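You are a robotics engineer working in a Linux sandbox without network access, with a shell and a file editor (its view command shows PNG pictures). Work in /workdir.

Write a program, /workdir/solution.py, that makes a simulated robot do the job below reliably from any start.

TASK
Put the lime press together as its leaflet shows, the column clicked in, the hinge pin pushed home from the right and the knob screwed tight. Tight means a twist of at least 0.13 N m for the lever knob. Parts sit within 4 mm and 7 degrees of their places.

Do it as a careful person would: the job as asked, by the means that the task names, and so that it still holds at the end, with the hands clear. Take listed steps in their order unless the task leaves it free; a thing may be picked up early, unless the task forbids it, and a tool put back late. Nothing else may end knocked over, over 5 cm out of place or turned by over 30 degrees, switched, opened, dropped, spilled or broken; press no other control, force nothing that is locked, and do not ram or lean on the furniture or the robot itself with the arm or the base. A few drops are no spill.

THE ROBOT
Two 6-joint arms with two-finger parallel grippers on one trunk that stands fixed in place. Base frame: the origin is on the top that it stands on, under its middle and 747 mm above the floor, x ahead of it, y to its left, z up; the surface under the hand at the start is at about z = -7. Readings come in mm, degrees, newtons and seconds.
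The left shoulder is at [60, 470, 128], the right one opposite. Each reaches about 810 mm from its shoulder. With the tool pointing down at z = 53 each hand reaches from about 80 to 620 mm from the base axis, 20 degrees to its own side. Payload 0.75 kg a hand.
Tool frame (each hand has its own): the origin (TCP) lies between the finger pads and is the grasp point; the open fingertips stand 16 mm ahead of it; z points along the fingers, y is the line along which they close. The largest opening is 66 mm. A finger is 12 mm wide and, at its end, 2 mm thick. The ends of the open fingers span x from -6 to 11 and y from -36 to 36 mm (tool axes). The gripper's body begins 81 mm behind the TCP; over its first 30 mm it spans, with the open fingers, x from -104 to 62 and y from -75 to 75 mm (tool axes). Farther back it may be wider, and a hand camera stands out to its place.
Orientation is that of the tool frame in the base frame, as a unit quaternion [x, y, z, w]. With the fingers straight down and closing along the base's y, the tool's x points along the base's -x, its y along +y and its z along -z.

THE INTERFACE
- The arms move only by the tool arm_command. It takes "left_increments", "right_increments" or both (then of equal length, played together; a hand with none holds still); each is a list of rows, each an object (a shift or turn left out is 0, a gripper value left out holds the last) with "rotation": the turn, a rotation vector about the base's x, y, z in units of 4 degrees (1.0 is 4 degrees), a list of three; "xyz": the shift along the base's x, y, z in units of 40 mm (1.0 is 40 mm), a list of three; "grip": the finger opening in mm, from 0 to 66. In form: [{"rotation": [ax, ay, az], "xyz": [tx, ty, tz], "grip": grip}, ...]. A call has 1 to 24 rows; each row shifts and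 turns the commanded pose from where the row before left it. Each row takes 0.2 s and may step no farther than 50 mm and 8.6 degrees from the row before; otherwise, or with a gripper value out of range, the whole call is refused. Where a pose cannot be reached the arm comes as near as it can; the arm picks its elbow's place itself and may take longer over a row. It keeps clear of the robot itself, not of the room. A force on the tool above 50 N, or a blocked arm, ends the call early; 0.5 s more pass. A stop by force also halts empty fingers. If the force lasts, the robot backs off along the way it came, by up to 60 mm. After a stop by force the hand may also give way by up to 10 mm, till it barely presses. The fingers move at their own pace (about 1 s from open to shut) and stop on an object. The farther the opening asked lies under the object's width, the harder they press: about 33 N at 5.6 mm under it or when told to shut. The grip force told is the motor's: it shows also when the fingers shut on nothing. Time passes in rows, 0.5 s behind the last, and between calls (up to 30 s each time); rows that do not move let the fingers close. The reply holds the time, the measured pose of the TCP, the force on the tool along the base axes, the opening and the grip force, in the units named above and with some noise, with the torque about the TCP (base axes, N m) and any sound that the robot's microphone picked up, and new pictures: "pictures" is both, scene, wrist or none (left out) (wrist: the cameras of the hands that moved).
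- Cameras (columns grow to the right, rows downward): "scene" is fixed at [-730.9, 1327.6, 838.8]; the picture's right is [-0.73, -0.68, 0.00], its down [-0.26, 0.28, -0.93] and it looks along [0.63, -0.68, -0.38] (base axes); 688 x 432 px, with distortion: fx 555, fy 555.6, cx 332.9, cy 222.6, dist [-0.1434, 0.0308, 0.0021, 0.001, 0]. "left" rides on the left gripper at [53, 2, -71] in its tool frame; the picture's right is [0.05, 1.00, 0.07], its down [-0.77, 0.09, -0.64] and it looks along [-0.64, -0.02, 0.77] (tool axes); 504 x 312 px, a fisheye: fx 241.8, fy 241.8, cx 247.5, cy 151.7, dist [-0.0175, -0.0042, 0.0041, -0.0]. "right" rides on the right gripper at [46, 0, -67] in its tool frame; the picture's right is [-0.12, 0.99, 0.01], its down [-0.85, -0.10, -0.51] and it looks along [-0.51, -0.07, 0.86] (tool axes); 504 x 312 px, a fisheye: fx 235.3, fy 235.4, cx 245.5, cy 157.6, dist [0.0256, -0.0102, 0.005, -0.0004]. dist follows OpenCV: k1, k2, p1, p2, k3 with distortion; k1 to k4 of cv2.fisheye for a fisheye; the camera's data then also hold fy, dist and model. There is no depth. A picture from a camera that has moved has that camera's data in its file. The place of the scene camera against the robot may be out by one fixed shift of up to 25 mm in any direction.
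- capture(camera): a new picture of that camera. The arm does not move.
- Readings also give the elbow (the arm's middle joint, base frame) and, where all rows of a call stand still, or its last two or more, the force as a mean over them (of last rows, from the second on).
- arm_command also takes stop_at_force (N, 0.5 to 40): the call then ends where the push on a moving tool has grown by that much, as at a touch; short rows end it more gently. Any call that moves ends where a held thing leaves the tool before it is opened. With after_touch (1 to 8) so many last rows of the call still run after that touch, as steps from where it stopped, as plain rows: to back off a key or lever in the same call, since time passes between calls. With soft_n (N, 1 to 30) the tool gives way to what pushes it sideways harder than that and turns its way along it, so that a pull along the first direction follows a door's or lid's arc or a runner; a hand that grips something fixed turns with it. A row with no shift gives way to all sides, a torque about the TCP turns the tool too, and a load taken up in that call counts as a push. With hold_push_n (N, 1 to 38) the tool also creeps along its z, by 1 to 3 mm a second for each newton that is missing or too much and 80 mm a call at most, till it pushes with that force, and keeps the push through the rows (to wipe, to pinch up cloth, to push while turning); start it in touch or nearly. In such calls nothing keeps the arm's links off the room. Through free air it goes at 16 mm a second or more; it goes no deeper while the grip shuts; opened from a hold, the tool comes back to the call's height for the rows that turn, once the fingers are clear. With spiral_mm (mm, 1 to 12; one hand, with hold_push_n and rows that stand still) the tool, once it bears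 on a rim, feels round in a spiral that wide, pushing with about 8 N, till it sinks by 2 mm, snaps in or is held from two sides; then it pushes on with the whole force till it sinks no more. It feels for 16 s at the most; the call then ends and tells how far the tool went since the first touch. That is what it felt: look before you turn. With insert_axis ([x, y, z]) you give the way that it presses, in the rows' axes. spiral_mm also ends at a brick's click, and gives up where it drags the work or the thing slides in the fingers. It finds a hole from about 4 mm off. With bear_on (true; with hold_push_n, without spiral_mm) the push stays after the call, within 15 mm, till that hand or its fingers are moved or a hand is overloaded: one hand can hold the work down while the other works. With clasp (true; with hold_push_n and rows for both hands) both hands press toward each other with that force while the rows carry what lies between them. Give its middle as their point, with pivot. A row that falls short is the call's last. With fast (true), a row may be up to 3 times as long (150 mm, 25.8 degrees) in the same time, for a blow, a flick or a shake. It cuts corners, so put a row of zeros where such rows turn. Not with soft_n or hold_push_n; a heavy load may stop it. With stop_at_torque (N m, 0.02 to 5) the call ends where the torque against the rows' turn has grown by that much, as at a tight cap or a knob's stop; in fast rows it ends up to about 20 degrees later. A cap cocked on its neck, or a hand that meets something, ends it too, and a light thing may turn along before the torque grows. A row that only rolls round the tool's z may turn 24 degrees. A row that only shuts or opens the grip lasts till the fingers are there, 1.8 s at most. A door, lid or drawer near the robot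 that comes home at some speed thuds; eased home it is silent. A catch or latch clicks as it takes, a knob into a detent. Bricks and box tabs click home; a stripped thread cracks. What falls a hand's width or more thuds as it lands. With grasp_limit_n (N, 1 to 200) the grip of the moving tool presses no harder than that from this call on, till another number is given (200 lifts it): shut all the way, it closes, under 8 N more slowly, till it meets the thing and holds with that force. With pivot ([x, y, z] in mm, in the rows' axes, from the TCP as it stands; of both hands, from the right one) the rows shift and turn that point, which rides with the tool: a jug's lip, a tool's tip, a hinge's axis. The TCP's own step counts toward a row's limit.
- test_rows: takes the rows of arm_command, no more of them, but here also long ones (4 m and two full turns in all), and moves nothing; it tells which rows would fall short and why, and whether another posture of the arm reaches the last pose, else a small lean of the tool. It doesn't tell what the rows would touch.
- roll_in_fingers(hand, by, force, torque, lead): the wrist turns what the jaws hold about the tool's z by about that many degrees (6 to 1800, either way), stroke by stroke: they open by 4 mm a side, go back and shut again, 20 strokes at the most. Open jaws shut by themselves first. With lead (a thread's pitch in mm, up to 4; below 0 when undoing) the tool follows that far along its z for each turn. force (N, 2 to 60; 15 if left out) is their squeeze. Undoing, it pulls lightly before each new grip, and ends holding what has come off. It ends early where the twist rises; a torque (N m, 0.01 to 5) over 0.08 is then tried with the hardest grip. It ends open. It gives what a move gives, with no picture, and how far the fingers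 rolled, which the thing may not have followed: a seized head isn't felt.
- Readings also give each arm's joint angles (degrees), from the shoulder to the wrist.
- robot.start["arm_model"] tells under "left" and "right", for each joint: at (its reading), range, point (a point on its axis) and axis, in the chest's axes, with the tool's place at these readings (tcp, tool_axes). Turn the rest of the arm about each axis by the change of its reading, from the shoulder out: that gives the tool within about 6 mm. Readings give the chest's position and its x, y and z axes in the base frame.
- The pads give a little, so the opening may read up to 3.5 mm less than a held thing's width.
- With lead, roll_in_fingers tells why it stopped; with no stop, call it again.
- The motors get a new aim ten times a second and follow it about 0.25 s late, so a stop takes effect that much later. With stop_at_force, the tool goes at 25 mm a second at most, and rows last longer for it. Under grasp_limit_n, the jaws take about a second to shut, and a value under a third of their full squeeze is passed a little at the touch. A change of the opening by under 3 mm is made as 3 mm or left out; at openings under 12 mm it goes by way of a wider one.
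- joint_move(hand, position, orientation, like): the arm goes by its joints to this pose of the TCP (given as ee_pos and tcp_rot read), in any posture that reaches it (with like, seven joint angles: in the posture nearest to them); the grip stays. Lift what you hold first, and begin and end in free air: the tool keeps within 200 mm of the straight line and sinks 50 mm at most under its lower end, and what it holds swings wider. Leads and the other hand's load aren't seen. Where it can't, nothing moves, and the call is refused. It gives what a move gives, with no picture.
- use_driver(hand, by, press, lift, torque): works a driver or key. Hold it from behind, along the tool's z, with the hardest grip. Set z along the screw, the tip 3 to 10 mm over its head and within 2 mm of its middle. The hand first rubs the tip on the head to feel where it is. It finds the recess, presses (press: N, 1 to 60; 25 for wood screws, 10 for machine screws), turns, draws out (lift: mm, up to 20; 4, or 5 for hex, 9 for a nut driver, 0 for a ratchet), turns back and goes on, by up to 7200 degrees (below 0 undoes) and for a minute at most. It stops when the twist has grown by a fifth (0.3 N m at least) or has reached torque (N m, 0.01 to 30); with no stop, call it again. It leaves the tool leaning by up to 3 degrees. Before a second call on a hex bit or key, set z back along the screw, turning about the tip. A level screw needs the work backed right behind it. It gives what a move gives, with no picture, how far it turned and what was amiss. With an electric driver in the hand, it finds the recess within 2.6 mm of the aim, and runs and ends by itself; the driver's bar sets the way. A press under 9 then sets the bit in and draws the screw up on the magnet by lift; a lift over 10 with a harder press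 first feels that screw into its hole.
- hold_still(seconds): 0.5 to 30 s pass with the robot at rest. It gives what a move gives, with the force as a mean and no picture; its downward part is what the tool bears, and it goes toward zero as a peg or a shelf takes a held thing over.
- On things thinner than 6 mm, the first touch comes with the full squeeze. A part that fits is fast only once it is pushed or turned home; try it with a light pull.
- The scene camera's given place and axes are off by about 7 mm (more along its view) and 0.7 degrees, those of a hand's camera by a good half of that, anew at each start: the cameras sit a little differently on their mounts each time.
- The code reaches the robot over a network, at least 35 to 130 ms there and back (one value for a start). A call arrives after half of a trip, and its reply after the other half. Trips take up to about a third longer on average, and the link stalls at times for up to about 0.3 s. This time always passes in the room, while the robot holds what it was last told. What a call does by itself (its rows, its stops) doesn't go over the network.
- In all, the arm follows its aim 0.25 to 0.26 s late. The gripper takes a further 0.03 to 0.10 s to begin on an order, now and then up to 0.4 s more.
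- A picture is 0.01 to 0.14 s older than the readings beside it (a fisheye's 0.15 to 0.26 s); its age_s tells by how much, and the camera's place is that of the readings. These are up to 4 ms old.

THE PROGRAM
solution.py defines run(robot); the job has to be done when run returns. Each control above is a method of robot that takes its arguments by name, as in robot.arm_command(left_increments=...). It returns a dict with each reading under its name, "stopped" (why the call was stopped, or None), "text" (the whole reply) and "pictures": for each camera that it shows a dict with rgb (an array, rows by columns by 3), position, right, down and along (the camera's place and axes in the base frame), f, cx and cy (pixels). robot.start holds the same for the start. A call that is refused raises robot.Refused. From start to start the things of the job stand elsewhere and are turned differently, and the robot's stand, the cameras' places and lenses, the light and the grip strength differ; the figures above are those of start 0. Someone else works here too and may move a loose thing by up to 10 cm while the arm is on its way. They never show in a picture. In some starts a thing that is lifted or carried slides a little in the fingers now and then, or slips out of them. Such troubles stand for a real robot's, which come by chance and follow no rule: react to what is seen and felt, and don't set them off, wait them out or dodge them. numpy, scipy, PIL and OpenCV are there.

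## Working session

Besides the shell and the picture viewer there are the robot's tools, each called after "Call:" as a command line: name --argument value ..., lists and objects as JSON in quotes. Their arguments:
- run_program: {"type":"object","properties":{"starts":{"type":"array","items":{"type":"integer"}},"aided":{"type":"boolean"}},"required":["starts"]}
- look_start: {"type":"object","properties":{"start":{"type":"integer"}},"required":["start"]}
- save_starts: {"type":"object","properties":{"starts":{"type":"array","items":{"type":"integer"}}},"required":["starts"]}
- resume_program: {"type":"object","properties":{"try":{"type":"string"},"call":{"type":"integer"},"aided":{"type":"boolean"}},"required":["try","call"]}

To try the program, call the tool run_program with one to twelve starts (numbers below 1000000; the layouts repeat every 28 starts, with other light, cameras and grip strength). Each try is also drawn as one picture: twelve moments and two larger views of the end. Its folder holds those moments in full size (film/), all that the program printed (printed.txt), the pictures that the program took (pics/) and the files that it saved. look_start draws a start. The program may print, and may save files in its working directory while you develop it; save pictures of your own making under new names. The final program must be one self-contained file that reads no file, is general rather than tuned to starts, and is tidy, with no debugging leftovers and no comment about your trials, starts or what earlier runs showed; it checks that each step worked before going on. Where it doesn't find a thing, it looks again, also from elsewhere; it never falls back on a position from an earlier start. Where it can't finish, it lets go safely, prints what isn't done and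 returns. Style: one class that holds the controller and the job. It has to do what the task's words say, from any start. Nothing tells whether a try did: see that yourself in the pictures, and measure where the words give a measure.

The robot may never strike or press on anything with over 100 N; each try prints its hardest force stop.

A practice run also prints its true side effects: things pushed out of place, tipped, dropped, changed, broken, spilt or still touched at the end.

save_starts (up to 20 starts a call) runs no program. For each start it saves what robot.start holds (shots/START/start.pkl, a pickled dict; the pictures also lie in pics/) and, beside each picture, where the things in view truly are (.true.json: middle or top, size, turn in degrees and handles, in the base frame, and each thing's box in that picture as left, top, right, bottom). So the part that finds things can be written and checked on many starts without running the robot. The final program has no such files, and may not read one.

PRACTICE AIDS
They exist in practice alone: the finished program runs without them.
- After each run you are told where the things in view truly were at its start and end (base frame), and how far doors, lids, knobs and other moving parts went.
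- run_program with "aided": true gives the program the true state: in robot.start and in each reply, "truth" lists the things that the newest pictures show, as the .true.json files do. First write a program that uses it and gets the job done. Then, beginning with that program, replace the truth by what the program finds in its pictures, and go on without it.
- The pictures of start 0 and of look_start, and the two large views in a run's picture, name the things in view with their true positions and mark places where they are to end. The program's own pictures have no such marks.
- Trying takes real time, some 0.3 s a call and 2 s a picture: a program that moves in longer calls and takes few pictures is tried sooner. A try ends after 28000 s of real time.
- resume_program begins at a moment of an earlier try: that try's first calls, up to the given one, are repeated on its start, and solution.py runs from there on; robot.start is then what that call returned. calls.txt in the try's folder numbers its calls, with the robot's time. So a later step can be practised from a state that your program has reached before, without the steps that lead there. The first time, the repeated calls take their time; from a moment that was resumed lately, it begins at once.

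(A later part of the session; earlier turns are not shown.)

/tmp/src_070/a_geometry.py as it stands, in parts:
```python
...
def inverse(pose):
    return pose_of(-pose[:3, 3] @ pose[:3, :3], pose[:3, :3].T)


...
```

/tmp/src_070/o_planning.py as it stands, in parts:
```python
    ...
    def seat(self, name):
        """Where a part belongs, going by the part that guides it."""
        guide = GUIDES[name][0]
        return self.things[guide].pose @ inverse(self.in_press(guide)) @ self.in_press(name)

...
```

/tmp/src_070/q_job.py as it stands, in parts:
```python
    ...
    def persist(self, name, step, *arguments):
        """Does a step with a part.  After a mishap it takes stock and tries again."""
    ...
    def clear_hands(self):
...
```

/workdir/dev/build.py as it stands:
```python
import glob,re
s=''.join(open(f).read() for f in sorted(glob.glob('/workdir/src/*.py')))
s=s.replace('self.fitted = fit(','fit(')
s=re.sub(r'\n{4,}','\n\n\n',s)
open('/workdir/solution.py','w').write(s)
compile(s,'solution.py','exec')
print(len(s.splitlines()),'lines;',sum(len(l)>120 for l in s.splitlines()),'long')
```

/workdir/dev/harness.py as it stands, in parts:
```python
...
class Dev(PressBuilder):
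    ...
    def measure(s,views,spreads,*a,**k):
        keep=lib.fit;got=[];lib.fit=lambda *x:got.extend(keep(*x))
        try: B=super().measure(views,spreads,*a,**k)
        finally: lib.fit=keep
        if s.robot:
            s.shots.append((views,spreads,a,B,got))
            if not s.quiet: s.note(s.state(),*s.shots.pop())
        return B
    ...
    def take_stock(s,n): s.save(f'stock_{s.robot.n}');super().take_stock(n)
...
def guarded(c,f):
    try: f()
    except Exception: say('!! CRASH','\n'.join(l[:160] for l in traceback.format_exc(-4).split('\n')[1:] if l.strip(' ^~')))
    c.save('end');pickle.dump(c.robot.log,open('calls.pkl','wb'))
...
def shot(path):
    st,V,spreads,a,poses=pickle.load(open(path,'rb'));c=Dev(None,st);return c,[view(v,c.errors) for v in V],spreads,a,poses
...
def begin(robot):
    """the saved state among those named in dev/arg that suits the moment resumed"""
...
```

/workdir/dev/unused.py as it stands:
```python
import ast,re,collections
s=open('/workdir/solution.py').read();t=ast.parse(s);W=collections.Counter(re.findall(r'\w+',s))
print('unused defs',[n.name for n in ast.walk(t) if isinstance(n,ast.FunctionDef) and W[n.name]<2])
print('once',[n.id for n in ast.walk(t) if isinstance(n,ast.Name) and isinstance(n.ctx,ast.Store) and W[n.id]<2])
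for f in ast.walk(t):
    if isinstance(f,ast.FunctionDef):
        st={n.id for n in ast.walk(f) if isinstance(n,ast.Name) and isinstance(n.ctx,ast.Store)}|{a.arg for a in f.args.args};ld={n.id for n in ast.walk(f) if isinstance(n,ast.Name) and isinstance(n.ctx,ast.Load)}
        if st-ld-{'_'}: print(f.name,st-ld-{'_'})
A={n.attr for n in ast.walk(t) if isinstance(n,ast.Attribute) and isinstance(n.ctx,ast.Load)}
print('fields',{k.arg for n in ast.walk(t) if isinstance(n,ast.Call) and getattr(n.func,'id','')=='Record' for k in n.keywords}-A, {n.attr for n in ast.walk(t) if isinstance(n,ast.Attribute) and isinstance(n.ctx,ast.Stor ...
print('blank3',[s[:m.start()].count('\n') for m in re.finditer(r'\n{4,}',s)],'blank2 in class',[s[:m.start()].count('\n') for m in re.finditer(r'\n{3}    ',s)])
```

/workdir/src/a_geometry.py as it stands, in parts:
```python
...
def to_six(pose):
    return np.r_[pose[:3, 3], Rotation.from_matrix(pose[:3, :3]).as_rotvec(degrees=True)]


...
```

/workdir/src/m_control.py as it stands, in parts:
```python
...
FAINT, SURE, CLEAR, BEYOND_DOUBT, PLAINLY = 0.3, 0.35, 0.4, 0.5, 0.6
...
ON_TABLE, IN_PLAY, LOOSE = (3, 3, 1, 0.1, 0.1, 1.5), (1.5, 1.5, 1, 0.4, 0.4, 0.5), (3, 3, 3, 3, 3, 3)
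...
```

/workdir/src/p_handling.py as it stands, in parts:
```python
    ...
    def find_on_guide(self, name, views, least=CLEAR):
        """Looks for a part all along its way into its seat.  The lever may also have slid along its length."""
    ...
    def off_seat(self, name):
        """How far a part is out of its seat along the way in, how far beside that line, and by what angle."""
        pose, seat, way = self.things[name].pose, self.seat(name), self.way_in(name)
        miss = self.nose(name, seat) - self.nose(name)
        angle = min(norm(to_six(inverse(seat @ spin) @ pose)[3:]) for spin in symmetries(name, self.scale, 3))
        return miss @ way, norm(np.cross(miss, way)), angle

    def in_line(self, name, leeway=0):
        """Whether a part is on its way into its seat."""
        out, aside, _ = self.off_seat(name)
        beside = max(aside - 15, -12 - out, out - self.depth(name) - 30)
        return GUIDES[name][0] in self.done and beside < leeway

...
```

```bash
cd /workdir/dev; python build.py; python unused.py; cat > t63.py <<'E'
from harness import *
c,V,sp,a,poses=shot('/workdir/runs/078_start50021/v/m0773b.pkl')
print(c.find_on_guide('lever',V,BEYOND_DOUBT),np.round(c.off_seat('lever'),1),to_six(inverse(c.seat('lever'))@c.things['lever'].pose).round(1),c.measure(V,{'lever':LOOSE},(2,1))[0].support,c.in_line('lever'))
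E
python t63.py; cat > stock.py <<'E'
import sys; sys.path.insert(0,'/workdir/dev')
from harness import *
def run(robot):
    c=begin(robot)
    def f():
        c.take_stock('lever');c.persist('lever',c.fit_part,'lever');c.clear_hands()
    guarded(c,f)
E
echo '078_start50021/state_stock_756.pkl' > arg
```

```text
2528 lines; 0 long
unused defs ['__init__']
once []
fields {None} set()
blank3 [] blank2 in class []
True [16.4 30.2 12.5] [-32.5  -1.7  16.7   0.8  12.1   3.1] 0.6323564615478035 False
```

```bash
cd /workdir/dev; cp ../solution.py solution_081.py; cp stock.py ../solution.py
```

```text
(no output)
```

Call:
resume_program --try "078_start50021" --call 756 --aided true

```text
start 50021: the program ran to its end; ended at 1144 s after 84 calls; force stops 0; side effects: none; picture: runs/081_start50021/film.png
truly, at the start (base frame, mm): lime press base middle [394.0, -120.0, 37.0], turned -87.0 degrees; steel juice cup middle [252.0, -343.0, 19.0], turned 15.0 degrees; funnel holder middle [478.0, -279.0, 8.0], turned -91.0 degrees; press funnel middle [457.0, 218.0, 13.0], turned -22.0 degrees; strainer cone middle [143.0, -291.0, 12.0], turned -64.0 degrees; return spring middle [371.0, -267.0, 16.0], turned -36.0 degrees; press head middle [403.0, -380.0, 11.0], turned -78.0 degrees; press lever middle [555.0, -56.0, 19.0], turned 21.0 degrees; hinge pin middle [305.0, -9.0, 4.0], turned -156.0 degrees; press column middle [432.0, 123.0, 85.0], turned -94.0 degrees; lever knob middle [212.0, 5.0, 9.0], turned -126.0 degrees; blue clay cup middle [424.0, 409.0, 23.0], turned -80.0 degrees; deck rest middle [422.0, 718.0, 1.0], turned 81.0 degrees; green clay cup middle [332.0, 402.0, 23.0], turned -43.0 degrees; yellow clay cup middle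 [237.0, 430.0, 23.0], turned -147.0 degrees; tasting carrier leaflet middle [669.0, 672.0, 122.0], turned -92.0 degrees
truly, at the end (base frame, mm): lime press base middle [222.0, -100.0, 37.0], turned 70.0 degrees; steel juice cup middle [246.0, -108.0, 30.0], turned 115.0 degrees; funnel holder middle [218.0, -99.0, 90.0], turned 70.0 degrees; press funnel middle [245.0, -109.0, 80.0], turned -66.0 degrees; strainer cone middle [246.0, -109.0, 106.0], turned 34.0 degrees; return spring middle [177.0, -84.0, 125.0], turned 144.0 degrees; press head middle [216.0, -98.0, 161.0], turned 70.0 degrees; press lever middle [243.0, -108.0, 200.0], turned 70.0 degrees; hinge pin middle [305.0, -9.0, 4.0], turned -156.0 degrees; press column middle [177.0, -84.0, 130.0], turned -110.0 degrees; lever knob middle [212.0, 5.0, 9.0], turned -126.0 degrees; green clay cup middle [332.0, 402.0, 23.0], turned -43.0 degrees; yellow clay cup middle [237.0, 430.0, 23.0], turned -147.0 degrees; blue clay cup middle [424.0, 409.0, 23.0], turned -80.0 degrees
```

```bash
cd /workdir/dev; cp solution_081.py ../solution.py; d=$(ls ../runs | tail -1); echo $d; H=30 ./lg $d | cut -c1-150
```

```text
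081_start50021
from 078_start50021/state_stock_756.pkl .54
766 m2 press s0.58/976 [.8 -.4 -1.2 .1 0 .3]
773 m2 press s0.59/507 [-.2 1.3 .3 -.2 0 -.9]
773 m8 lever s0.65/389 [-26.3 11.9 8.4 4.8 11.2 2.3]
773 # grasp lever right c0.4 [50 0 40 0 150 0]
777 m1 lever s0.61/217 [2.4 -1 .2 -1.6 .6 .5]
783 adv -.3 n5 [.2 .5 .3] r0.2 F [1 4 2]
784 grip 13.9 33.4
787 m1 lever s0.67/181 [2 -.4 -.8 0 -.4 .3]
790 m1 lever s0.69/180 [.1 0 -.2 .1 -.1 0]
795 m3 press s0.55/287 [.6 -2.3 -.6 0 -.1 1.4]
799 adv -1.9 n3 [-.2 -.7 1.9] r0.3 F [-1 -1 0]
807 m1 lever s0.61/524 [-.1 0 0 -.1 0 -.1]
807 m lever s0.60/524 [0 0 .1 0 0 0] press s0.56/527 [-.2 2 1.1 -.1 0 -.3]
807 m lever s0.61/524 [0 0 -.1 0 0 0] column s0.63/68 [-.5 .2 0 .1 0 0]
815 adv .4 n8 [-.3 .8 -.4] r0.2 F [0 -1 1]
817 m1 lever s0.67/181 [-.1 0 .1 -.1 0 -.1]
818 adv .9 n1 [-.4 .1 -.9] r0.1 F [0 2 2]
829 adv 3.0 n11 [0 -.2 -3.3] r0.8 F [0 4 15]
838 m2 press s0.59/362 [-.4 -.2 -.6 -.1 0 -.1]
838 m1 lever s0.66/352 [-.3 -.1 -.4 -.7 1.5 .2]
838 ## fitted lever 838
== end call 840 t 1144.3 cpu 9
```

```bash
cd /workdir; cmp solution.py dev/solution_081.py && echo "self-contained build in place"; grep -n -E "open\(|pickle|truth|import (os|sys)|harness" solution.py
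```

```text
self-contained build in place
```

Call:
run_program --starts '[50023,50024,50025,50026,50027,50028,50029,50030,50031,50032,50033,50034]'

```text
start 50023: the program ran to its end; ended at 1531 s after 1184 calls; force stops 0; side effects: none; picture: runs/082_start50023/film.png
truly, at the start (base frame, mm): lime press base middle [317.0, -23.0, 36.0], turned -171.0 degrees; steel juice cup middle [105.0, -143.0, 19.0], turned 33.0 degrees; funnel holder middle [268.0, -178.0, 8.0], turned -104.0 degrees; press funnel middle [464.0, 58.0, 14.0], turned 147.0 degrees; strainer cone middle [322.0, -297.0, 13.0], turned -107.0 degrees; return spring middle [196.0, 29.0, 17.0], turned 110.0 degrees; press head middle [204.0, -392.0, 11.0], turned 36.0 degrees; press lever middle [125.0, 168.0, 28.0], turned 86.0 degrees; press column middle [230.0, 198.0, 83.0], turned 73.0 degrees; lever knob middle [125.0, 25.0, 10.0], turned 48.0 degrees; lime press leaflet middle [529.0, -272.0, 137.0], turned -92.0 degrees; press parts rack middle [156.0, 182.0, 15.0], turned -107.0 degrees
truly, at the end (base frame, mm): lime press base middle [301.0, -45.0, 36.0], turned 26.0 degrees; steel juice cup middle [313.0, -66.0, 30.0], turned -31.0 degrees; funnel holder middle [299.0, -41.0, 88.0], turned 27.0 degrees; press funnel middle [311.0, -67.0, 78.0], turned 177.0 degrees; strainer cone middle [310.0, -68.0, 104.0], turned 23.0 degrees; return spring middle [281.0, -4.0, 122.0], turned 74.0 degrees; press head middle [298.0, -39.0, 157.0], turned 26.0 degrees; press lever middle [311.0, -63.0, 195.0], turned 26.0 degrees; hinge pin middle [283.0, -2.0, 196.0], turned 26.0 degrees; press column middle [280.0, -3.0, 127.0], turned 26.0 degrees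; lever knob middle [342.0, -126.0, 218.0], turned -46.0 degrees; green clay cup middle [307.0, 435.0, 22.0], turned -107.0 degrees; blue clay cup middle [287.0, 557.0, 22.0], turned -128.0 degrees; lime press leaflet middle [529.0, -272.0, 137.0], turned -92.0 degrees; yellow clay cup middle [222.0, 597.0, 22.0], turned -99.0 degrees; press parts rack middle [156.0, 183.0, 15.0], turned -106.0 degrees
The lime press is put together.

start 50024: the program ran to its end; ended at 1606 s after 1254 calls; force stops 0; side effects: none; picture: runs/082_start50024/film.png
truly, at the start (base frame, mm): lime press base middle [401.0, -104.0, 33.0], turned 171.0 degrees; steel juice cup middle [419.0, -266.0, 16.0], turned 112.0 degrees; funnel holder middle [556.0, -41.0, 5.0], turned 168.0 degrees; press funnel middle [387.0, 229.0, 11.0], turned 154.0 degrees; strainer cone middle [340.0, -372.0, 9.0], turned 52.0 degrees; return spring middle [322.0, -499.0, 13.0], turned 11.0 degrees; press head middle [429.0, -387.0, 8.0], turned -162.0 degrees; press lever middle [382.0, 55.0, 25.0], turned -100.0 degrees; hinge pin middle [282.0, 187.0, 1.0], turned 152.0 degrees; press column middle [448.0, 121.0, 81.0], turned 90.0 degrees; lever knob middle [197.0, -83.0, 7.0], turned -159.0 degrees; blue clay cup middle [405.0, 478.0, 17.0], turned -35.0 degrees; green clay cup middle [376.0, 389.0, 17.0], turned -40.0 degrees; yellow clay cup middle [209.0, 409.0, 17.0], turned -56.0 degrees; tasting carrier leaflet middle [608.0, 695.0, 122.0], turned -86.0 degrees; deck rest middle [361.0, 733.0, -2.0], turned 100.0 degrees
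truly, at the end (base frame, mm): lime press base middle [102.0, -135.0, 33.0], turned -154.0 degrees; steel juice cup middle [91.0, -114.0, 27.0], turned 62.0 degrees; funnel holder middle [104.0, -139.0, 86.0], turned -154.0 degrees; press funnel middle [92.0, -114.0, 77.0], turned 57.0 degrees; strainer cone middle [92.0, -114.0, 102.0], turned -59.0 degrees; return spring middle [124.0, -177.0, 120.0], turned -138.0 degrees; press head middle [105.0, -141.0, 156.0], turned -154.0 degrees; press lever middle [91.0, -116.0, 194.0], turned -153.0 degrees; hinge pin middle [120.0, -179.0, 195.0], turned -153.0 degrees; press column middle [123.0, -178.0, 125.0], turned 26.0 degrees; lever knob middle [59.0, -53.0, 217.0], turned -108.0 degrees; yellow clay cup middle [209.0, 409.0, 17.0], turned -56.0 degrees; green clay cup middle [376.0, 389.0, 17.0], turned -40.0 degrees; blue clay cup middle [405.0, 478.0, 17.0], turned -35.0 degrees
The lime press is put together.

start 50025: the program ran to its end; ended at 1372 s after 1136 calls; force stops 0; side effects: none; picture: runs/082_start50025/film.png
truly, at the start (base frame, mm): lime press base middle [361.0, -55.0, 42.0], turned -88.0 degrees; steel juice cup middle [168.0, -134.0, 23.0], turned -45.0 degrees; funnel holder middle [404.0, -236.0, 10.0], turned -100.0 degrees; press funnel middle [170.0, 2.0, 17.0], turned 84.0 degrees; strainer cone middle [146.0, -262.0, 15.0], turned 105.0 degrees; return spring middle [363.0, -343.0, 20.0], turned -32.0 degrees; press head middle [357.0, -406.0, 14.0], turned 84.0 degrees; press lever middle [248.0, 267.0, 22.0], turned 121.0 degrees; hinge pin middle [433.0, 295.0, 6.0], turned -93.0 degrees; press column middle [419.0, 204.0, 94.0], turned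 96.0 degrees; lever knob middle [129.0, 134.0, 12.0], turned -159.0 degrees; press parts rack middle [351.0, 155.0, 18.0], turned -84.0 degrees; lime press leaflet middle [621.0, -297.0, 130.0], turned -92.0 degrees
truly, at the end (base frame, mm): lime press base middle [293.0, -56.0, 42.0], turned 0.0 degrees; steel juice cup middle [293.0, -81.0, 34.0], turned -45.0 degrees; funnel holder middle [293.0, -51.0, 100.0], turned 0.0 degrees; press funnel middle [293.0, -80.0, 89.0], turned 121.0 degrees; strainer cone middle [294.0, -80.0, 117.0], turned 31.0 degrees; return spring middle [292.0, -3.0, 137.0], turned -7.0 degrees; press head middle [293.0, -48.0, 175.0], turned 0.0 degrees; press lever middle [292.0, -79.0, 217.0], turned 0.0 degrees; hinge pin middle [296.0, -3.0, 218.0], turned -1.0 degrees; press column middle [293.0, -3.0, 142.0], turned 0.0 degrees; lever knob middle [292.0, -157.0, 243.0], turned 75.0 degrees; yellow clay cup middle [313.0, 519.0, 23.0], turned -115.0 degrees; green clay cup middle [393.0, 464.0, 23.0], turned -138.0 degrees; blue clay cup middle [470.0, 535.0, 23.0], turned -51.0 degrees; press parts rack middle [351.0, 155.0, 18.0], turned -84.0 degrees
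The lime press is put together.

start 50026: the program ran to its end; ended at 1377 s after 1057 calls; force stops 0; side effects: none; picture: runs/082_start50026/film.png
truly, at the start (base frame, mm): lime press base middle [370.0, -89.0, 45.0], turned -72.0 degrees; steel juice cup middle [153.0, -100.0, 26.0], turned -177.0 degrees; funnel holder middle [435.0, -239.0, 13.0], turned -121.0 degrees; press funnel middle [532.0, 18.0, 19.0], turned -51.0 degrees; strainer cone middle [238.0, -269.0, 18.0], turned 128.0 degrees; return spring middle [348.0, -369.0, 23.0], turned -7.0 degrees; press head middle [467.0, -398.0, 16.0], turned -25.0 degrees; press lever middle [311.0, 291.0, 25.0], turned -65.0 degrees; hinge pin middle [279.0, 58.0, 19.0], turned 160.0 degrees; press column middle [422.0, 158.0, 97.0], turned -80.0 degrees; lever knob middle [219.0, -17.0, 15.0], turned -29.0 degrees; blue clay cup middle [357.0, 461.0, 27.0], turned -145.0 degrees; green clay cup middle [281.0, 347.0, 27.0], turned -41.0 degrees; yellow clay cup middle [213.0, 436.0, 27.0], turned -36.0 degrees; deck rest middle [376.0, 693.0, 5.0], turned -85.0 degrees; tasting carrier leaflet middle [592.0, 722.0, 141.0], turned -86.0 degrees
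truly, at the end (base frame, mm): lime press base middle [329.0, -83.0, 45.0], turned 7.0 degrees; steel juice cup middle [333.0, -108.0, 37.0], turned 177.0 degrees; funnel holder middle [328.0, -79.0, 103.0], turned 6.0 degrees; press funnel middle [332.0, -109.0, 92.0], turned 31.0 degrees; strainer cone middle [333.0, -109.0, 120.0], turned 157.0 degrees; return spring middle [322.0, -32.0, 140.0], turned 153.0 degrees; press head middle [328.0, -76.0, 179.0], turned 6.0 degrees; press lever middle [332.0, -108.0, 220.0], turned 7.0 degrees; hinge pin middle [326.0, -32.0, 222.0], turned 7.0 degrees; press column middle [322.0, -32.0, 145.0], turned -174.0 degrees; lever knob middle [342.0, -185.0, 246.0], turned -41.0 degrees; green clay cup middle [281.0, 347.0, 27.0], turned -41.0 degrees; yellow clay cup middle [213.0, 436.0, 27.0], turned -36.0 degrees; blue clay cup middle [357.0, 461.0, 27.0], turned -145.0 degrees
The lime press is put together.

start 50027: the program ran to its end; ended at 1641 s after 1273 calls; force stops 0; side effects: none; picture: runs/082_start50027/film.png
truly, at the start (base frame, mm): lime press base middle [409.0, -95.0, 43.0], turned -100.0 degrees; steel juice cup middle [149.0, -292.0, 24.0], turned -12.0 degrees; funnel holder middle [444.0, -261.0, 11.0], turned -96.0 degrees; press funnel middle [381.0, 237.0, 17.0], turned 155.0 degrees; strainer cone middle [432.0, -499.0, 16.0], turned -89.0 degrees; return spring middle [291.0, -216.0, 21.0], turned 17.0 degrees; press head middle [415.0, -388.0, 14.0], turned -173.0 degrees; press lever middle [137.0, -124.0, 23.0], turned 12.0 degrees; hinge pin middle [325.0, 172.0, 17.0], turned -113.0 degrees; press column middle [416.0, 161.0, 97.0], turned 70.0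 degrees; lever knob middle [213.0, -42.0, 13.0], turned -113.0 degrees; press parts rack middle [331.0, 147.0, 18.0], turned -110.0 degrees; lime press leaflet middle [641.0, -335.0, 138.0], turned -90.0 degrees; green clay cup middle [384.0, 390.0, 23.0], turned -31.0 degrees
truly, at the end (base frame, mm): lime press base middle [315.0, -61.0, 43.0], turned -3.0 degrees; steel juice cup middle [314.0, -88.0, 36.0], turned -90.0 degrees; funnel holder middle [316.0, -56.0, 103.0], turned -3.0 degrees; press funnel middle [314.0, -87.0, 93.0], turned 49.0 degrees; strainer cone middle [315.0, -87.0, 121.0], turned -62.0 degrees; return spring middle [318.0, -7.0, 141.0], turned -66.0 degrees; press head middle [317.0, -54.0, 181.0], turned -3.0 degrees; press lever middle [315.0, -85.0, 224.0], turned -3.0 degrees; hinge pin middle [322.0, -8.0, 225.0], turned -3.0 degrees; press column middle [318.0, -8.0, 146.0], turned -3.0 degrees; lever knob middle [312.0, -165.0, 251.0], turned 146.0 degrees; yellow clay cup middle [284.0, 486.0, 23.0], turned -66.0 degrees; green clay cup middle [384.0, 390.0, 23.0], turned -31.0 degrees; blue clay cup middle [391.0, 510.0, 23.0], turned -35.0 degrees; press parts rack middle [329.0, 148.0, 18.0], turned -110.0 degrees
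Trying again, as the base isn't where it was.
The lime press is put together.

start 50028: the program ran to its end; ended at 1389 s after 1075 calls; force stops 0; side effects: none; picture: runs/082_start50028/film.png
truly, at the start (base frame, mm): lime press base middle [415.0, -71.0, 42.0], turned -95.0 degrees; steel juice cup middle [149.0, 55.0, 24.0], turned -110.0 degrees; funnel holder middle [387.0, -261.0, 13.0], turned -94.0 degrees; press funnel middle [322.0, 202.0, 19.0], turned -85.0 degrees; strainer cone middle [126.0, -105.0, 17.0], turned 54.0 degrees; return spring middle [306.0, -377.0, 21.0], turned -64.0 degrees; press head middle [466.0, -398.0, 16.0], turned -177.0 degrees; press lever middle [539.0, 57.0, 24.0], turned -95.0 degrees; hinge pin middle [356.0, 123.0, 19.0], turned 85.0 degrees; press column middle [417.0, 120.0, 91.0], turned 85.0 degrees; lever knob middle [260.0, -132.0, 14.0], turned -128.0 degrees; press parts rack middle [345.0, 87.0, 20.0], turned -95.0 degrees; green clay cup middle [346.0, 354.0, 25.0], turned -124.0 degrees; yellow clay cup middle [234.0, 402.0, 25.0], turned -36.0 degrees; lime press leaflet middle [628.0, -373.0, 128.0], turned -91.0 degrees
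truly, at the end (base frame, mm): lime press base middle [269.0, -58.0, 42.0], turned -97.0 degrees; steel juice cup middle [246.0, -54.0, 35.0], turned -145.0 degrees; funnel holder middle [274.0, -58.0, 97.0], turned -98.0 degrees; press funnel middle [245.0, -55.0, 87.0], turned -77.0 degrees; strainer cone middle [245.0, -55.0, 113.0], turned 75.0 degrees; return spring middle [318.0, -64.0, 132.0], turned -136.0 degrees; press head middle [276.0, -59.0, 169.0], turned -98.0 degrees; press lever middle [247.0, -55.0, 208.0], turned -97.0 degrees; hinge pin middle [318.0, -67.0, 209.0], turned -98.0 degrees; press column middle [318.0, -64.0, 137.0], turned 82.0 degrees; lever knob middle [175.0, -47.0, 233.0], turned -106.0 degrees; yellow clay cup middle [234.0, 402.0, 25.0], turned -36.0 degrees; blue clay cup middle [323.0, 478.0, 25.0], turned -147.0 degrees; green clay cup middle [346.0, 354.0, 25.0], turned -124.0 degrees; lime press leaflet middle [628.0, -373.0, 128.0], turned -91.0 degrees
The lime press is put together.

start 50029: the program ran to its end; ended at 1395 s after 1152 calls; force stops 0; side effects: none; picture: runs/082_start50029/film.png
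truly, at the start (base frame, mm): lime press base middle [433.0, -16.0, 39.0], turned 179.0 degrees; steel juice cup middle [413.0, -384.0, 22.0], turned -111.0 degrees; funnel holder middle [421.0, -170.0, 10.0], turned -67.0 degrees; press funnel middle [213.0, -70.0, 16.0], turned 35.0 degrees; strainer cone middle [263.0, -157.0, 15.0], turned -64.0 degrees; return spring middle [204.0, -227.0, 19.0], turned -13.0 degrees; press head middle [373.0, -294.0, 13.0], turned 92.0 degrees; press lever middle [555.0, 118.0, 21.0], turned 179.0 degrees; hinge pin middle [358.0, 287.0, 6.0], turned -126.0 degrees; press column middle [358.0, 195.0, 86.0], turned 94.0 degrees; lever knob middle [306.0, 26.0, 12.0], turned -178.0 degrees; press parts rack middle [295.0, 152.0, 17.0], turned -86.0 degrees; lime press leaflet middle [605.0, -311.0, 124.0], turned -90.0 degrees
truly, at the end (base frame, mm): lime press base middle [376.0, -89.0, 39.0], turned 5.0 degrees; steel juice cup middle [379.0, -112.0, 32.0], turned -60.0 degrees; funnel holder middle [376.0, -85.0, 91.0], turned 5.0 degrees; press funnel middle [379.0, -112.0, 81.0], turned 14.0 degrees; strainer cone middle [380.0, -112.0, 107.0], turned -43.0 degrees; return spring middle [372.0, -41.0, 126.0], turned -20.0 degrees; press head middle [376.0, -82.0, 161.0], turned 5.0 degrees; press lever middle [378.0, -110.0, 199.0], turned 5.0 degrees; hinge pin middle [375.0, -41.0, 200.0], turned 5.0 degrees; press column middle [372.0, -41.0, 130.0], turned 5.0 degrees; lever knob middle [384.0, -180.0, 223.0], turned -59.0 degrees; green clay cup middle [339.0, 489.0, 23.0], turned -145.0 degrees; blue clay cup middle [331.0, 582.0, 23.0], turned -48.0 degrees; yellow clay cup middle [210.0, 599.0, 23.0],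 turned -87.0 degrees; press parts rack middle [295.0, 153.0, 17.0], turned -85.0 degrees; lime press leaflet middle [605.0, -311.0, 124.0], turned -90.0 degrees
The lime press is put together.

start 50030: the program ran to its end; ended at 1457 s after 1134 calls; force stops 0; side effects: none; picture: runs/082_start50030/film.png
truly, at the start (base frame, mm): lime press base middle [394.0, -57.0, 38.0], turned -77.0 degrees; steel juice cup middle [295.0, -164.0, 19.0], turned -8.0 degrees; funnel holder middle [457.0, -214.0, 7.0], turned -114.0 degrees; press funnel middle [351.0, 218.0, 24.0], turned -85.0 degrees; strainer cone middle [232.0, -396.0, 12.0], turned -178.0 degrees; return spring middle [163.0, -201.0, 16.0], turned 19.0 degrees; press head middle [330.0, -358.0, 10.0], turned -171.0 degrees; press lever middle [569.0, 5.0, 19.0], turned 28.0 degrees; hinge pin middle [406.0, 302.0, 3.0], turned -166.0 degrees; press column middle [414.0, 221.0, 89.0], turned 101.0 degrees; lever knob middle [255.0, -20.0, 9.0], turned -18.0 degrees; press parts rack middle [352.0, 167.0, 14.0], turned -79.0 degrees; lime press leaflet middle [671.0, -304.0, 120.0], turned -83.0 degrees; green clay cup middle [357.0, 448.0, 22.0], turned -53.0 degrees
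truly, at the end (base frame, mm): lime press base middle [218.0, -30.0, 38.0], turned 30.0 degrees; steel juice cup middle [231.0, -52.0, 31.0], turned 33.0 degrees; funnel holder middle [216.0, -27.0, 95.0], turned 30.0 degrees; press funnel middle [230.0, -52.0, 84.0], turned -120.0 degrees; strainer cone middle [231.0, -51.0, 111.0], turned 151.0 degrees; return spring middle [193.0, 14.0, 131.0], turned -11.0 degrees; press head middle [214.0, -24.0, 169.0], turned 30.0 degrees; press lever middle [230.0, -50.0, 209.0], turned 30.0 degrees; hinge pin middle [195.0, 15.0, 210.0], turned 30.0 degrees; press column middle [193.0, 14.0, 136.0], turned 30.0 degrees; lever knob middle [267.0, -115.0, 235.0], turned 65.0 degrees; green clay cup middle [357.0, 448.0, 22.0], turned -53.0 degrees; yellow clay cup middle [228.0, 515.0, 22.0], turned -45.0 degrees; blue clay cup middle [350.0, 600.0, 22.0], turned -117.0 degrees; press parts rack middle [352.0, 168.0, 14.0], turned -79.0 degrees
The lime press is put together.

start 50031: the program ran to its end; ended at 1662 s after 1210 calls; force stops 0; side effects: none; picture: runs/082_start50031/film.png
truly, at the start (base frame, mm): lime press base middle [392.0, -21.0, 41.0], turned -89.0 degrees; steel juice cup middle [533.0, 53.0, 24.0], turned -52.0 degrees; funnel holder middle [416.0, -189.0, 12.0], turned 42.0 degrees; press funnel middle [389.0, 268.0, 18.0], turned 139.0 degrees; strainer cone middle [158.0, -31.0, 17.0], turned 25.0 degrees; return spring middle [277.0, -183.0, 21.0], turned -107.0 degrees; press head middle [409.0, -319.0, 15.0], turned -91.0 degrees; press lever middle [325.0, 120.0, 33.0], turned 125.0 degrees; hinge pin middle [356.0, 342.0, 8.0], turned -147.0 degrees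; press column middle [431.0, 198.0, 90.0], turned -89.0 degrees; lever knob middle [196.0, -95.0, 14.0], turned -90.0 degrees; press parts rack middle [360.0, 163.0, 19.0], turned -93.0 degrees; lime press leaflet middle [650.0, -271.0, 139.0], turned -91.0 degrees; green clay cup middle [309.0, 440.0, 24.0], turned -32.0 degrees
truly, at the end (base frame, mm): lime press base middle [318.0, -46.0, 41.0], turned -25.0 degrees; steel juice cup middle [309.0, -68.0, 35.0], turned -27.0 degrees; funnel holder middle [320.0, -42.0, 96.0], turned -25.0 degrees; press funnel middle [308.0, -68.0, 85.0], turned 95.0 degrees; strainer cone middle [308.0, -68.0, 112.0], turned -11.0 degrees; return spring middle [339.0, -2.0, 131.0], turned -45.0 degrees; press head middle [322.0, -40.0, 167.0], turned -25.0 degrees; press lever middle [310.0, -66.0, 206.0], turned -25.0 degrees; hinge pin middle [342.0, -3.0, 207.0], turned -25.0 degrees; press column middle [339.0, -2.0, 136.0], turned 155.0 degrees; lever knob middle [280.0, -132.0, 231.0], turned 67.0 degrees; green clay cup middle [309.0, 440.0, 24.0], turned -32.0 degrees; yellow clay cup middle [215.0, 498.0, 24.0], turned -63.0 degrees; blue clay cup middle [436.0, 557.0, 24.0], turned -141.0 degrees; press parts rack middle [360.0, 163.0, 19.0], turned -93.0 degrees
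Trying again, as the base isn't where it was.
Trying again, as the holder has slipped out of the fingers.
The lime press is put together.

start 50032: the program ran to its end; ended at 1535 s after 1135 calls; force stops 0; side effects: none; picture: runs/082_start50032/film.png
truly, at the start (base frame, mm): lime press base middle [348.0, -49.0, 42.0], turned 96.0 degrees; steel juice cup middle [271.0, -420.0, 25.0], turned 28.0 degrees; funnel holder middle [161.0, -101.0, 13.0], turned 2.0 degrees; press funnel middle [469.0, 269.0, 19.0], turned -94.0 degrees; strainer cone middle [278.0, -271.0, 17.0], turned 148.0 degrees; return spring middle [327.0, -172.0, 22.0], turned 45.0 degrees; press head middle [468.0, -234.0, 16.0], turned -55.0 degrees; press lever middle [516.0, 130.0, 24.0], turned -96.0 degrees; hinge pin middle [168.0, 258.0, 9.0], turned 55.0 degrees; press column middle [389.0, 193.0, 92.0], turned 93.0 degrees; lever knob middle [152.0, 73.0, 14.0], turned 43.0 degrees; press parts rack middle [322.0, 150.0, 20.0], turned -87.0 degrees; lime press leaflet middle [665.0, -265.0, 143.0], turned -88.0 degrees; green clay cup middle [272.0, 466.0, 25.0], turned -99.0 degrees
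truly, at the end (base frame, mm): lime press base middle [190.0, -50.0, 42.0], turned -117.0 degrees; steel juice cup middle [167.0, -39.0, 36.0], turned 80.0 degrees; funnel holder middle [194.0, -53.0, 98.0], turned -117.0 degrees; press funnel middle [168.0, -40.0, 87.0], turned -156.0 degrees; strainer cone middle [168.0, -40.0, 114.0], turned 92.0 degrees; return spring middle [234.0, -73.0, 134.0], turned 108.0 degrees; press head middle [196.0, -54.0, 171.0], turned -117.0 degrees; press lever middle [168.0, -41.0, 210.0], turned -115.0 degrees; hinge pin middle [233.0, -76.0, 211.0], turned -116.0 degrees; press column middle [234.0, -73.0, 138.0], turned 63.0 degrees; lever knob middle [102.0, -10.0, 236.0], turned -150.0 degrees; green clay cup middle [272.0, 466.0, 25.0], turned -99.0 degrees; blue clay cup middle [381.0, 521.0, 25.0], turned -60.0 degrees; yellow clay cup middle [269.0, 563.0, 25.0], turned -43.0 degrees; press parts rack middle [322.0, 150.0, 20.0], turned -87.0 degrees
The lime press is put together.

start 50033: the program ran to its end; ended at 1442 s after 1083 calls; force stops 0; side effects: none; picture: runs/082_start50033/film.png
truly, at the start (base frame, mm): lime press base middle [311.0, -87.0, 43.0], turned -96.0 degrees; steel juice cup middle [491.0, -57.0, 24.0], turned -1.0 degrees; funnel holder middle [381.0, -320.0, 11.0], turned -77.0 degrees; press funnel middle [517.0, 57.0, 18.0], turned 176.0 degrees; strainer cone middle [223.0, -244.0, 16.0], turned -92.0 degrees; return spring middle [281.0, -446.0, 21.0], turned 70.0 degrees; press head middle [192.0, -361.0, 15.0], turned -168.0 degrees; press lever middle [150.0, 104.0, 24.0], turned -168.0 degrees; hinge pin middle [330.0, 76.0, 18.0], turned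 126.0 degrees; press column middle [464.0, 137.0, 96.0], turned 88.0 degrees; lever knob middle [147.0, -120.0, 13.0], turned 88.0 degrees; blue clay cup middle [392.0, 446.0, 26.0], turned -134.0 degrees; green clay cup middle [355.0, 370.0, 26.0], turned -94.0 degrees; yellow clay cup middle [263.0, 496.0, 26.0], turned -81.0 degrees; lime press leaflet middle [603.0, -359.0, 135.0], turned -87.0 degrees; tasting carrier leaflet middle [621.0, 682.0, 135.0], turned -90.0 degrees
truly, at the end (base frame, mm): lime press base middle [285.0, -100.0, 43.0], turned 34.0 degrees; steel juice cup middle [300.0, -121.0, 36.0], turned 33.0 degrees; funnel holder middle [283.0, -95.0, 102.0], turned 35.0 degrees; press funnel middle [300.0, -121.0, 91.0], turned -132.0 degrees; strainer cone middle [300.0, -121.0, 120.0], turned -26.0 degrees; return spring middle [255.0, -55.0, 140.0], turned -108.0 degrees; press head middle [281.0, -93.0, 180.0], turned 35.0 degrees; press lever middle [300.0, -119.0, 222.0], turned 35.0 degrees; hinge pin middle [258.0, -54.0, 223.0], turned 34.0 degrees; press column middle [255.0, -56.0, 145.0], turned 35.0 degrees; lever knob middle [345.0, -183.0, 249.0], turned -99.0 degrees; green clay cup middle [355.0, 370.0, 26.0], turned -94.0 degrees; yellow clay cup middle [263.0, 496.0, 26.0], turned -81.0 degrees; blue clay cup middle [392.0, 446.0, 26.0], turned -134.0 degrees; lime press leaflet middle [603.0, -359.0, 135.0], turned -87.0 degrees
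Trying again, as the pin isn't where it was.
Trying again, as the knob isn't where it was.
The lime press is put together.

start 50034: the program ran to its end; ended at 1774 s after 1381 calls; force stops 0; side effects: none; picture: runs/082_start50034/film.png
truly, at the start (base frame, mm): lime press base middle [430.0, -197.0, 36.0], turned -58.0 degrees; steel juice cup middle [263.0, -315.0, 18.0], turned -11.0 degrees; funnel holder middle [626.0, -44.0, 6.0], turned -37.0 degrees; press funnel middle [442.0, 184.0, 12.0], turned -65.0 degrees; strainer cone middle [200.0, -524.0, 11.0], turned 155.0 degrees; return spring middle [276.0, -482.0, 15.0], turned -148.0 degrees; press head middle [453.0, -400.0, 9.0], turned 36.0 degrees; press lever middle [331.0, -45.0, 17.0], turned 111.0 degrees; hinge pin middle [301.0, 111.0, 12.0], turned -90.0 degrees; press column middle [333.0, 98.0, 88.0], turned 92.0 degrees; lever knob middle [224.0, -137.0, 7.0], turned -61.0 degrees; press parts rack middle [263.0, 55.0, 13.0], turned -88.0 degrees; lime press leaflet middle [665.0, -395.0, 121.0], turned -87.0 degrees; green clay cup middle [358.0, 313.0, 18.0], turned -45.0 degrees; yellow clay cup middle [279.0, 371.0, 18.0], turned -25.0 degrees
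truly, at the end (base frame, mm): lime press base middle [145.0, -134.0, 36.0], turned -127.0 degrees; steel juice cup middle [125.0, -119.0, 29.0], turned -7.0 degrees; funnel holder middle [149.0, -137.0, 93.0], turned -127.0 degrees; press funnel middle [125.0, -118.0, 83.0], turned -112.0 degrees; strainer cone middle [125.0, -117.0, 110.0], turned -94.0 degrees; return spring middle [185.0, -164.0, 130.0], turned 80.0 degrees; press head middle [151.0, -139.0, 168.0], turned -127.0 degrees; press lever middle [125.0, -122.0, 209.0], turned -125.0 degrees; hinge pin middle [184.0, -167.0, 210.0], turned -127.0 degrees; press column middle [186.0, -165.0, 135.0], turned 53.0 degrees; lever knob middle [62.0, -79.0, 235.0], turned 59.0 degrees; yellow clay cup middle [279.0, 371.0, 18.0], turned -25.0 degrees; blue clay cup middle [337.0, 480.0, 18.0], turned -128.0 degrees; green clay cup middle [358.0, 313.0, 18.0], turned -45.0 degrees
Trying again, as the base has slipped out of the fingers.
Trying again, as the left arm was stopped: stopped in row 1 (right hand): the held thing left the tool; the commanded pose is now the measured one.
Trying again, as the base doesn't slide.
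The lime press is put together.
```

```bash
cd /workdir && cmp solution.py dev/solution_081.py && wc -l solution.py && grep -n "straighten_lever" -r src && sed -n "/def straighten_lever/,/^    def [a-z_]*(self/p" src/p_handling.py
```

```text
2528 solution.py
src/q_job.py:143:            self.straighten_lever(hand)
src/p_handling.py:609:    def straighten_lever(self, hand):
    def straighten_lever(self, hand):
        """Takes the lever, which the twist has swung aside, back to the middle of its play by the knob."""
        self.set_grip(hand, 0, grasp_limit_n=8)
        for _ in range(3):
            views = self.press_views([OTHER[hand]] * 2)
            if self.confirm(views, "press", ON_TABLE) and self.find_guide("knob", views):
                across = self.things["base"].pose[:3, 1]
                back = -self.scale * STUD_X * (self.things["lever"].pose[:3, 0] @ across) * across
                if norm(back) < 2.5:
                    return
                self.advance(hand, shift(*back) @ self.tool(hand), unit(back), step=2, patience=12)
                self.note_lead(hand)
```

```bash
cd /workdir && ls && ls src dev && ls -d */ | head -50
```

```text
dev
pics
runs
shots
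solution.py
src
src_040
src_041
src_059
src_061
start0
dev:
__pycache__
arg
base.py
build.py
cal11.pkl
cal12.pkl
cal12b.pkl
calls.py
cam.py
crop.py
dims.py
e1.py
e2.py
e3.py
e4.py
ed.py
harness.py
hyst.py
hyst2.py
kfit.py
kfit2.py
kin.py
lay.py
lg
lib.py
lifts.py
mock.py
mont.py
moves.py
pinch.py
pinlib.py
pins.py
quant.py
release.py
rest.py
rt
sfm.py
show.py
sm
solution_061.py
solution_068.py
solution_072.py
solution_074.py
solution_076.py
solution_081.py
stock.py
stops.py
survey_pick.py
t1.py
t10.py
t11.py
t12.py
t13.py
t14.py
t15.py
t16.py
t17.py
t18.py
t19.py
t2.py
t20.py
t3.py
t30.py
t31.py
t32.py
t33.py
t34.py
t35.py
t36.py
t37.py
t38.py
t39.py
t4.py
t40.py
t41.py
t42.py
t43.py
t44.py
t45.py
t46.py
t47.py
t48.py
t49.py
t5.py
t50.py
t51.py
t52.py
t53.py
t54.py
t55.py
t56.py
t57.py
t58.py
t59.py
t6.py
t60.py
t61.py
t62.py
t63.py
t7.py
t8.py
t9.py
tip.py
torq.py
unused.py
whole.py

src:
a_geometry.py
b_solids.py
c_parts.py
d_fit.py
e_calibrate.py
f_search.py
g_paths.py
h_grips.py
m_control.py
n_seeing.py
o_planning.py
p_handling.py
q_job.py
dev/
pics/
runs/
shots/
src/
src_040/
src_041/
src_059/
src_061/
start0/
```

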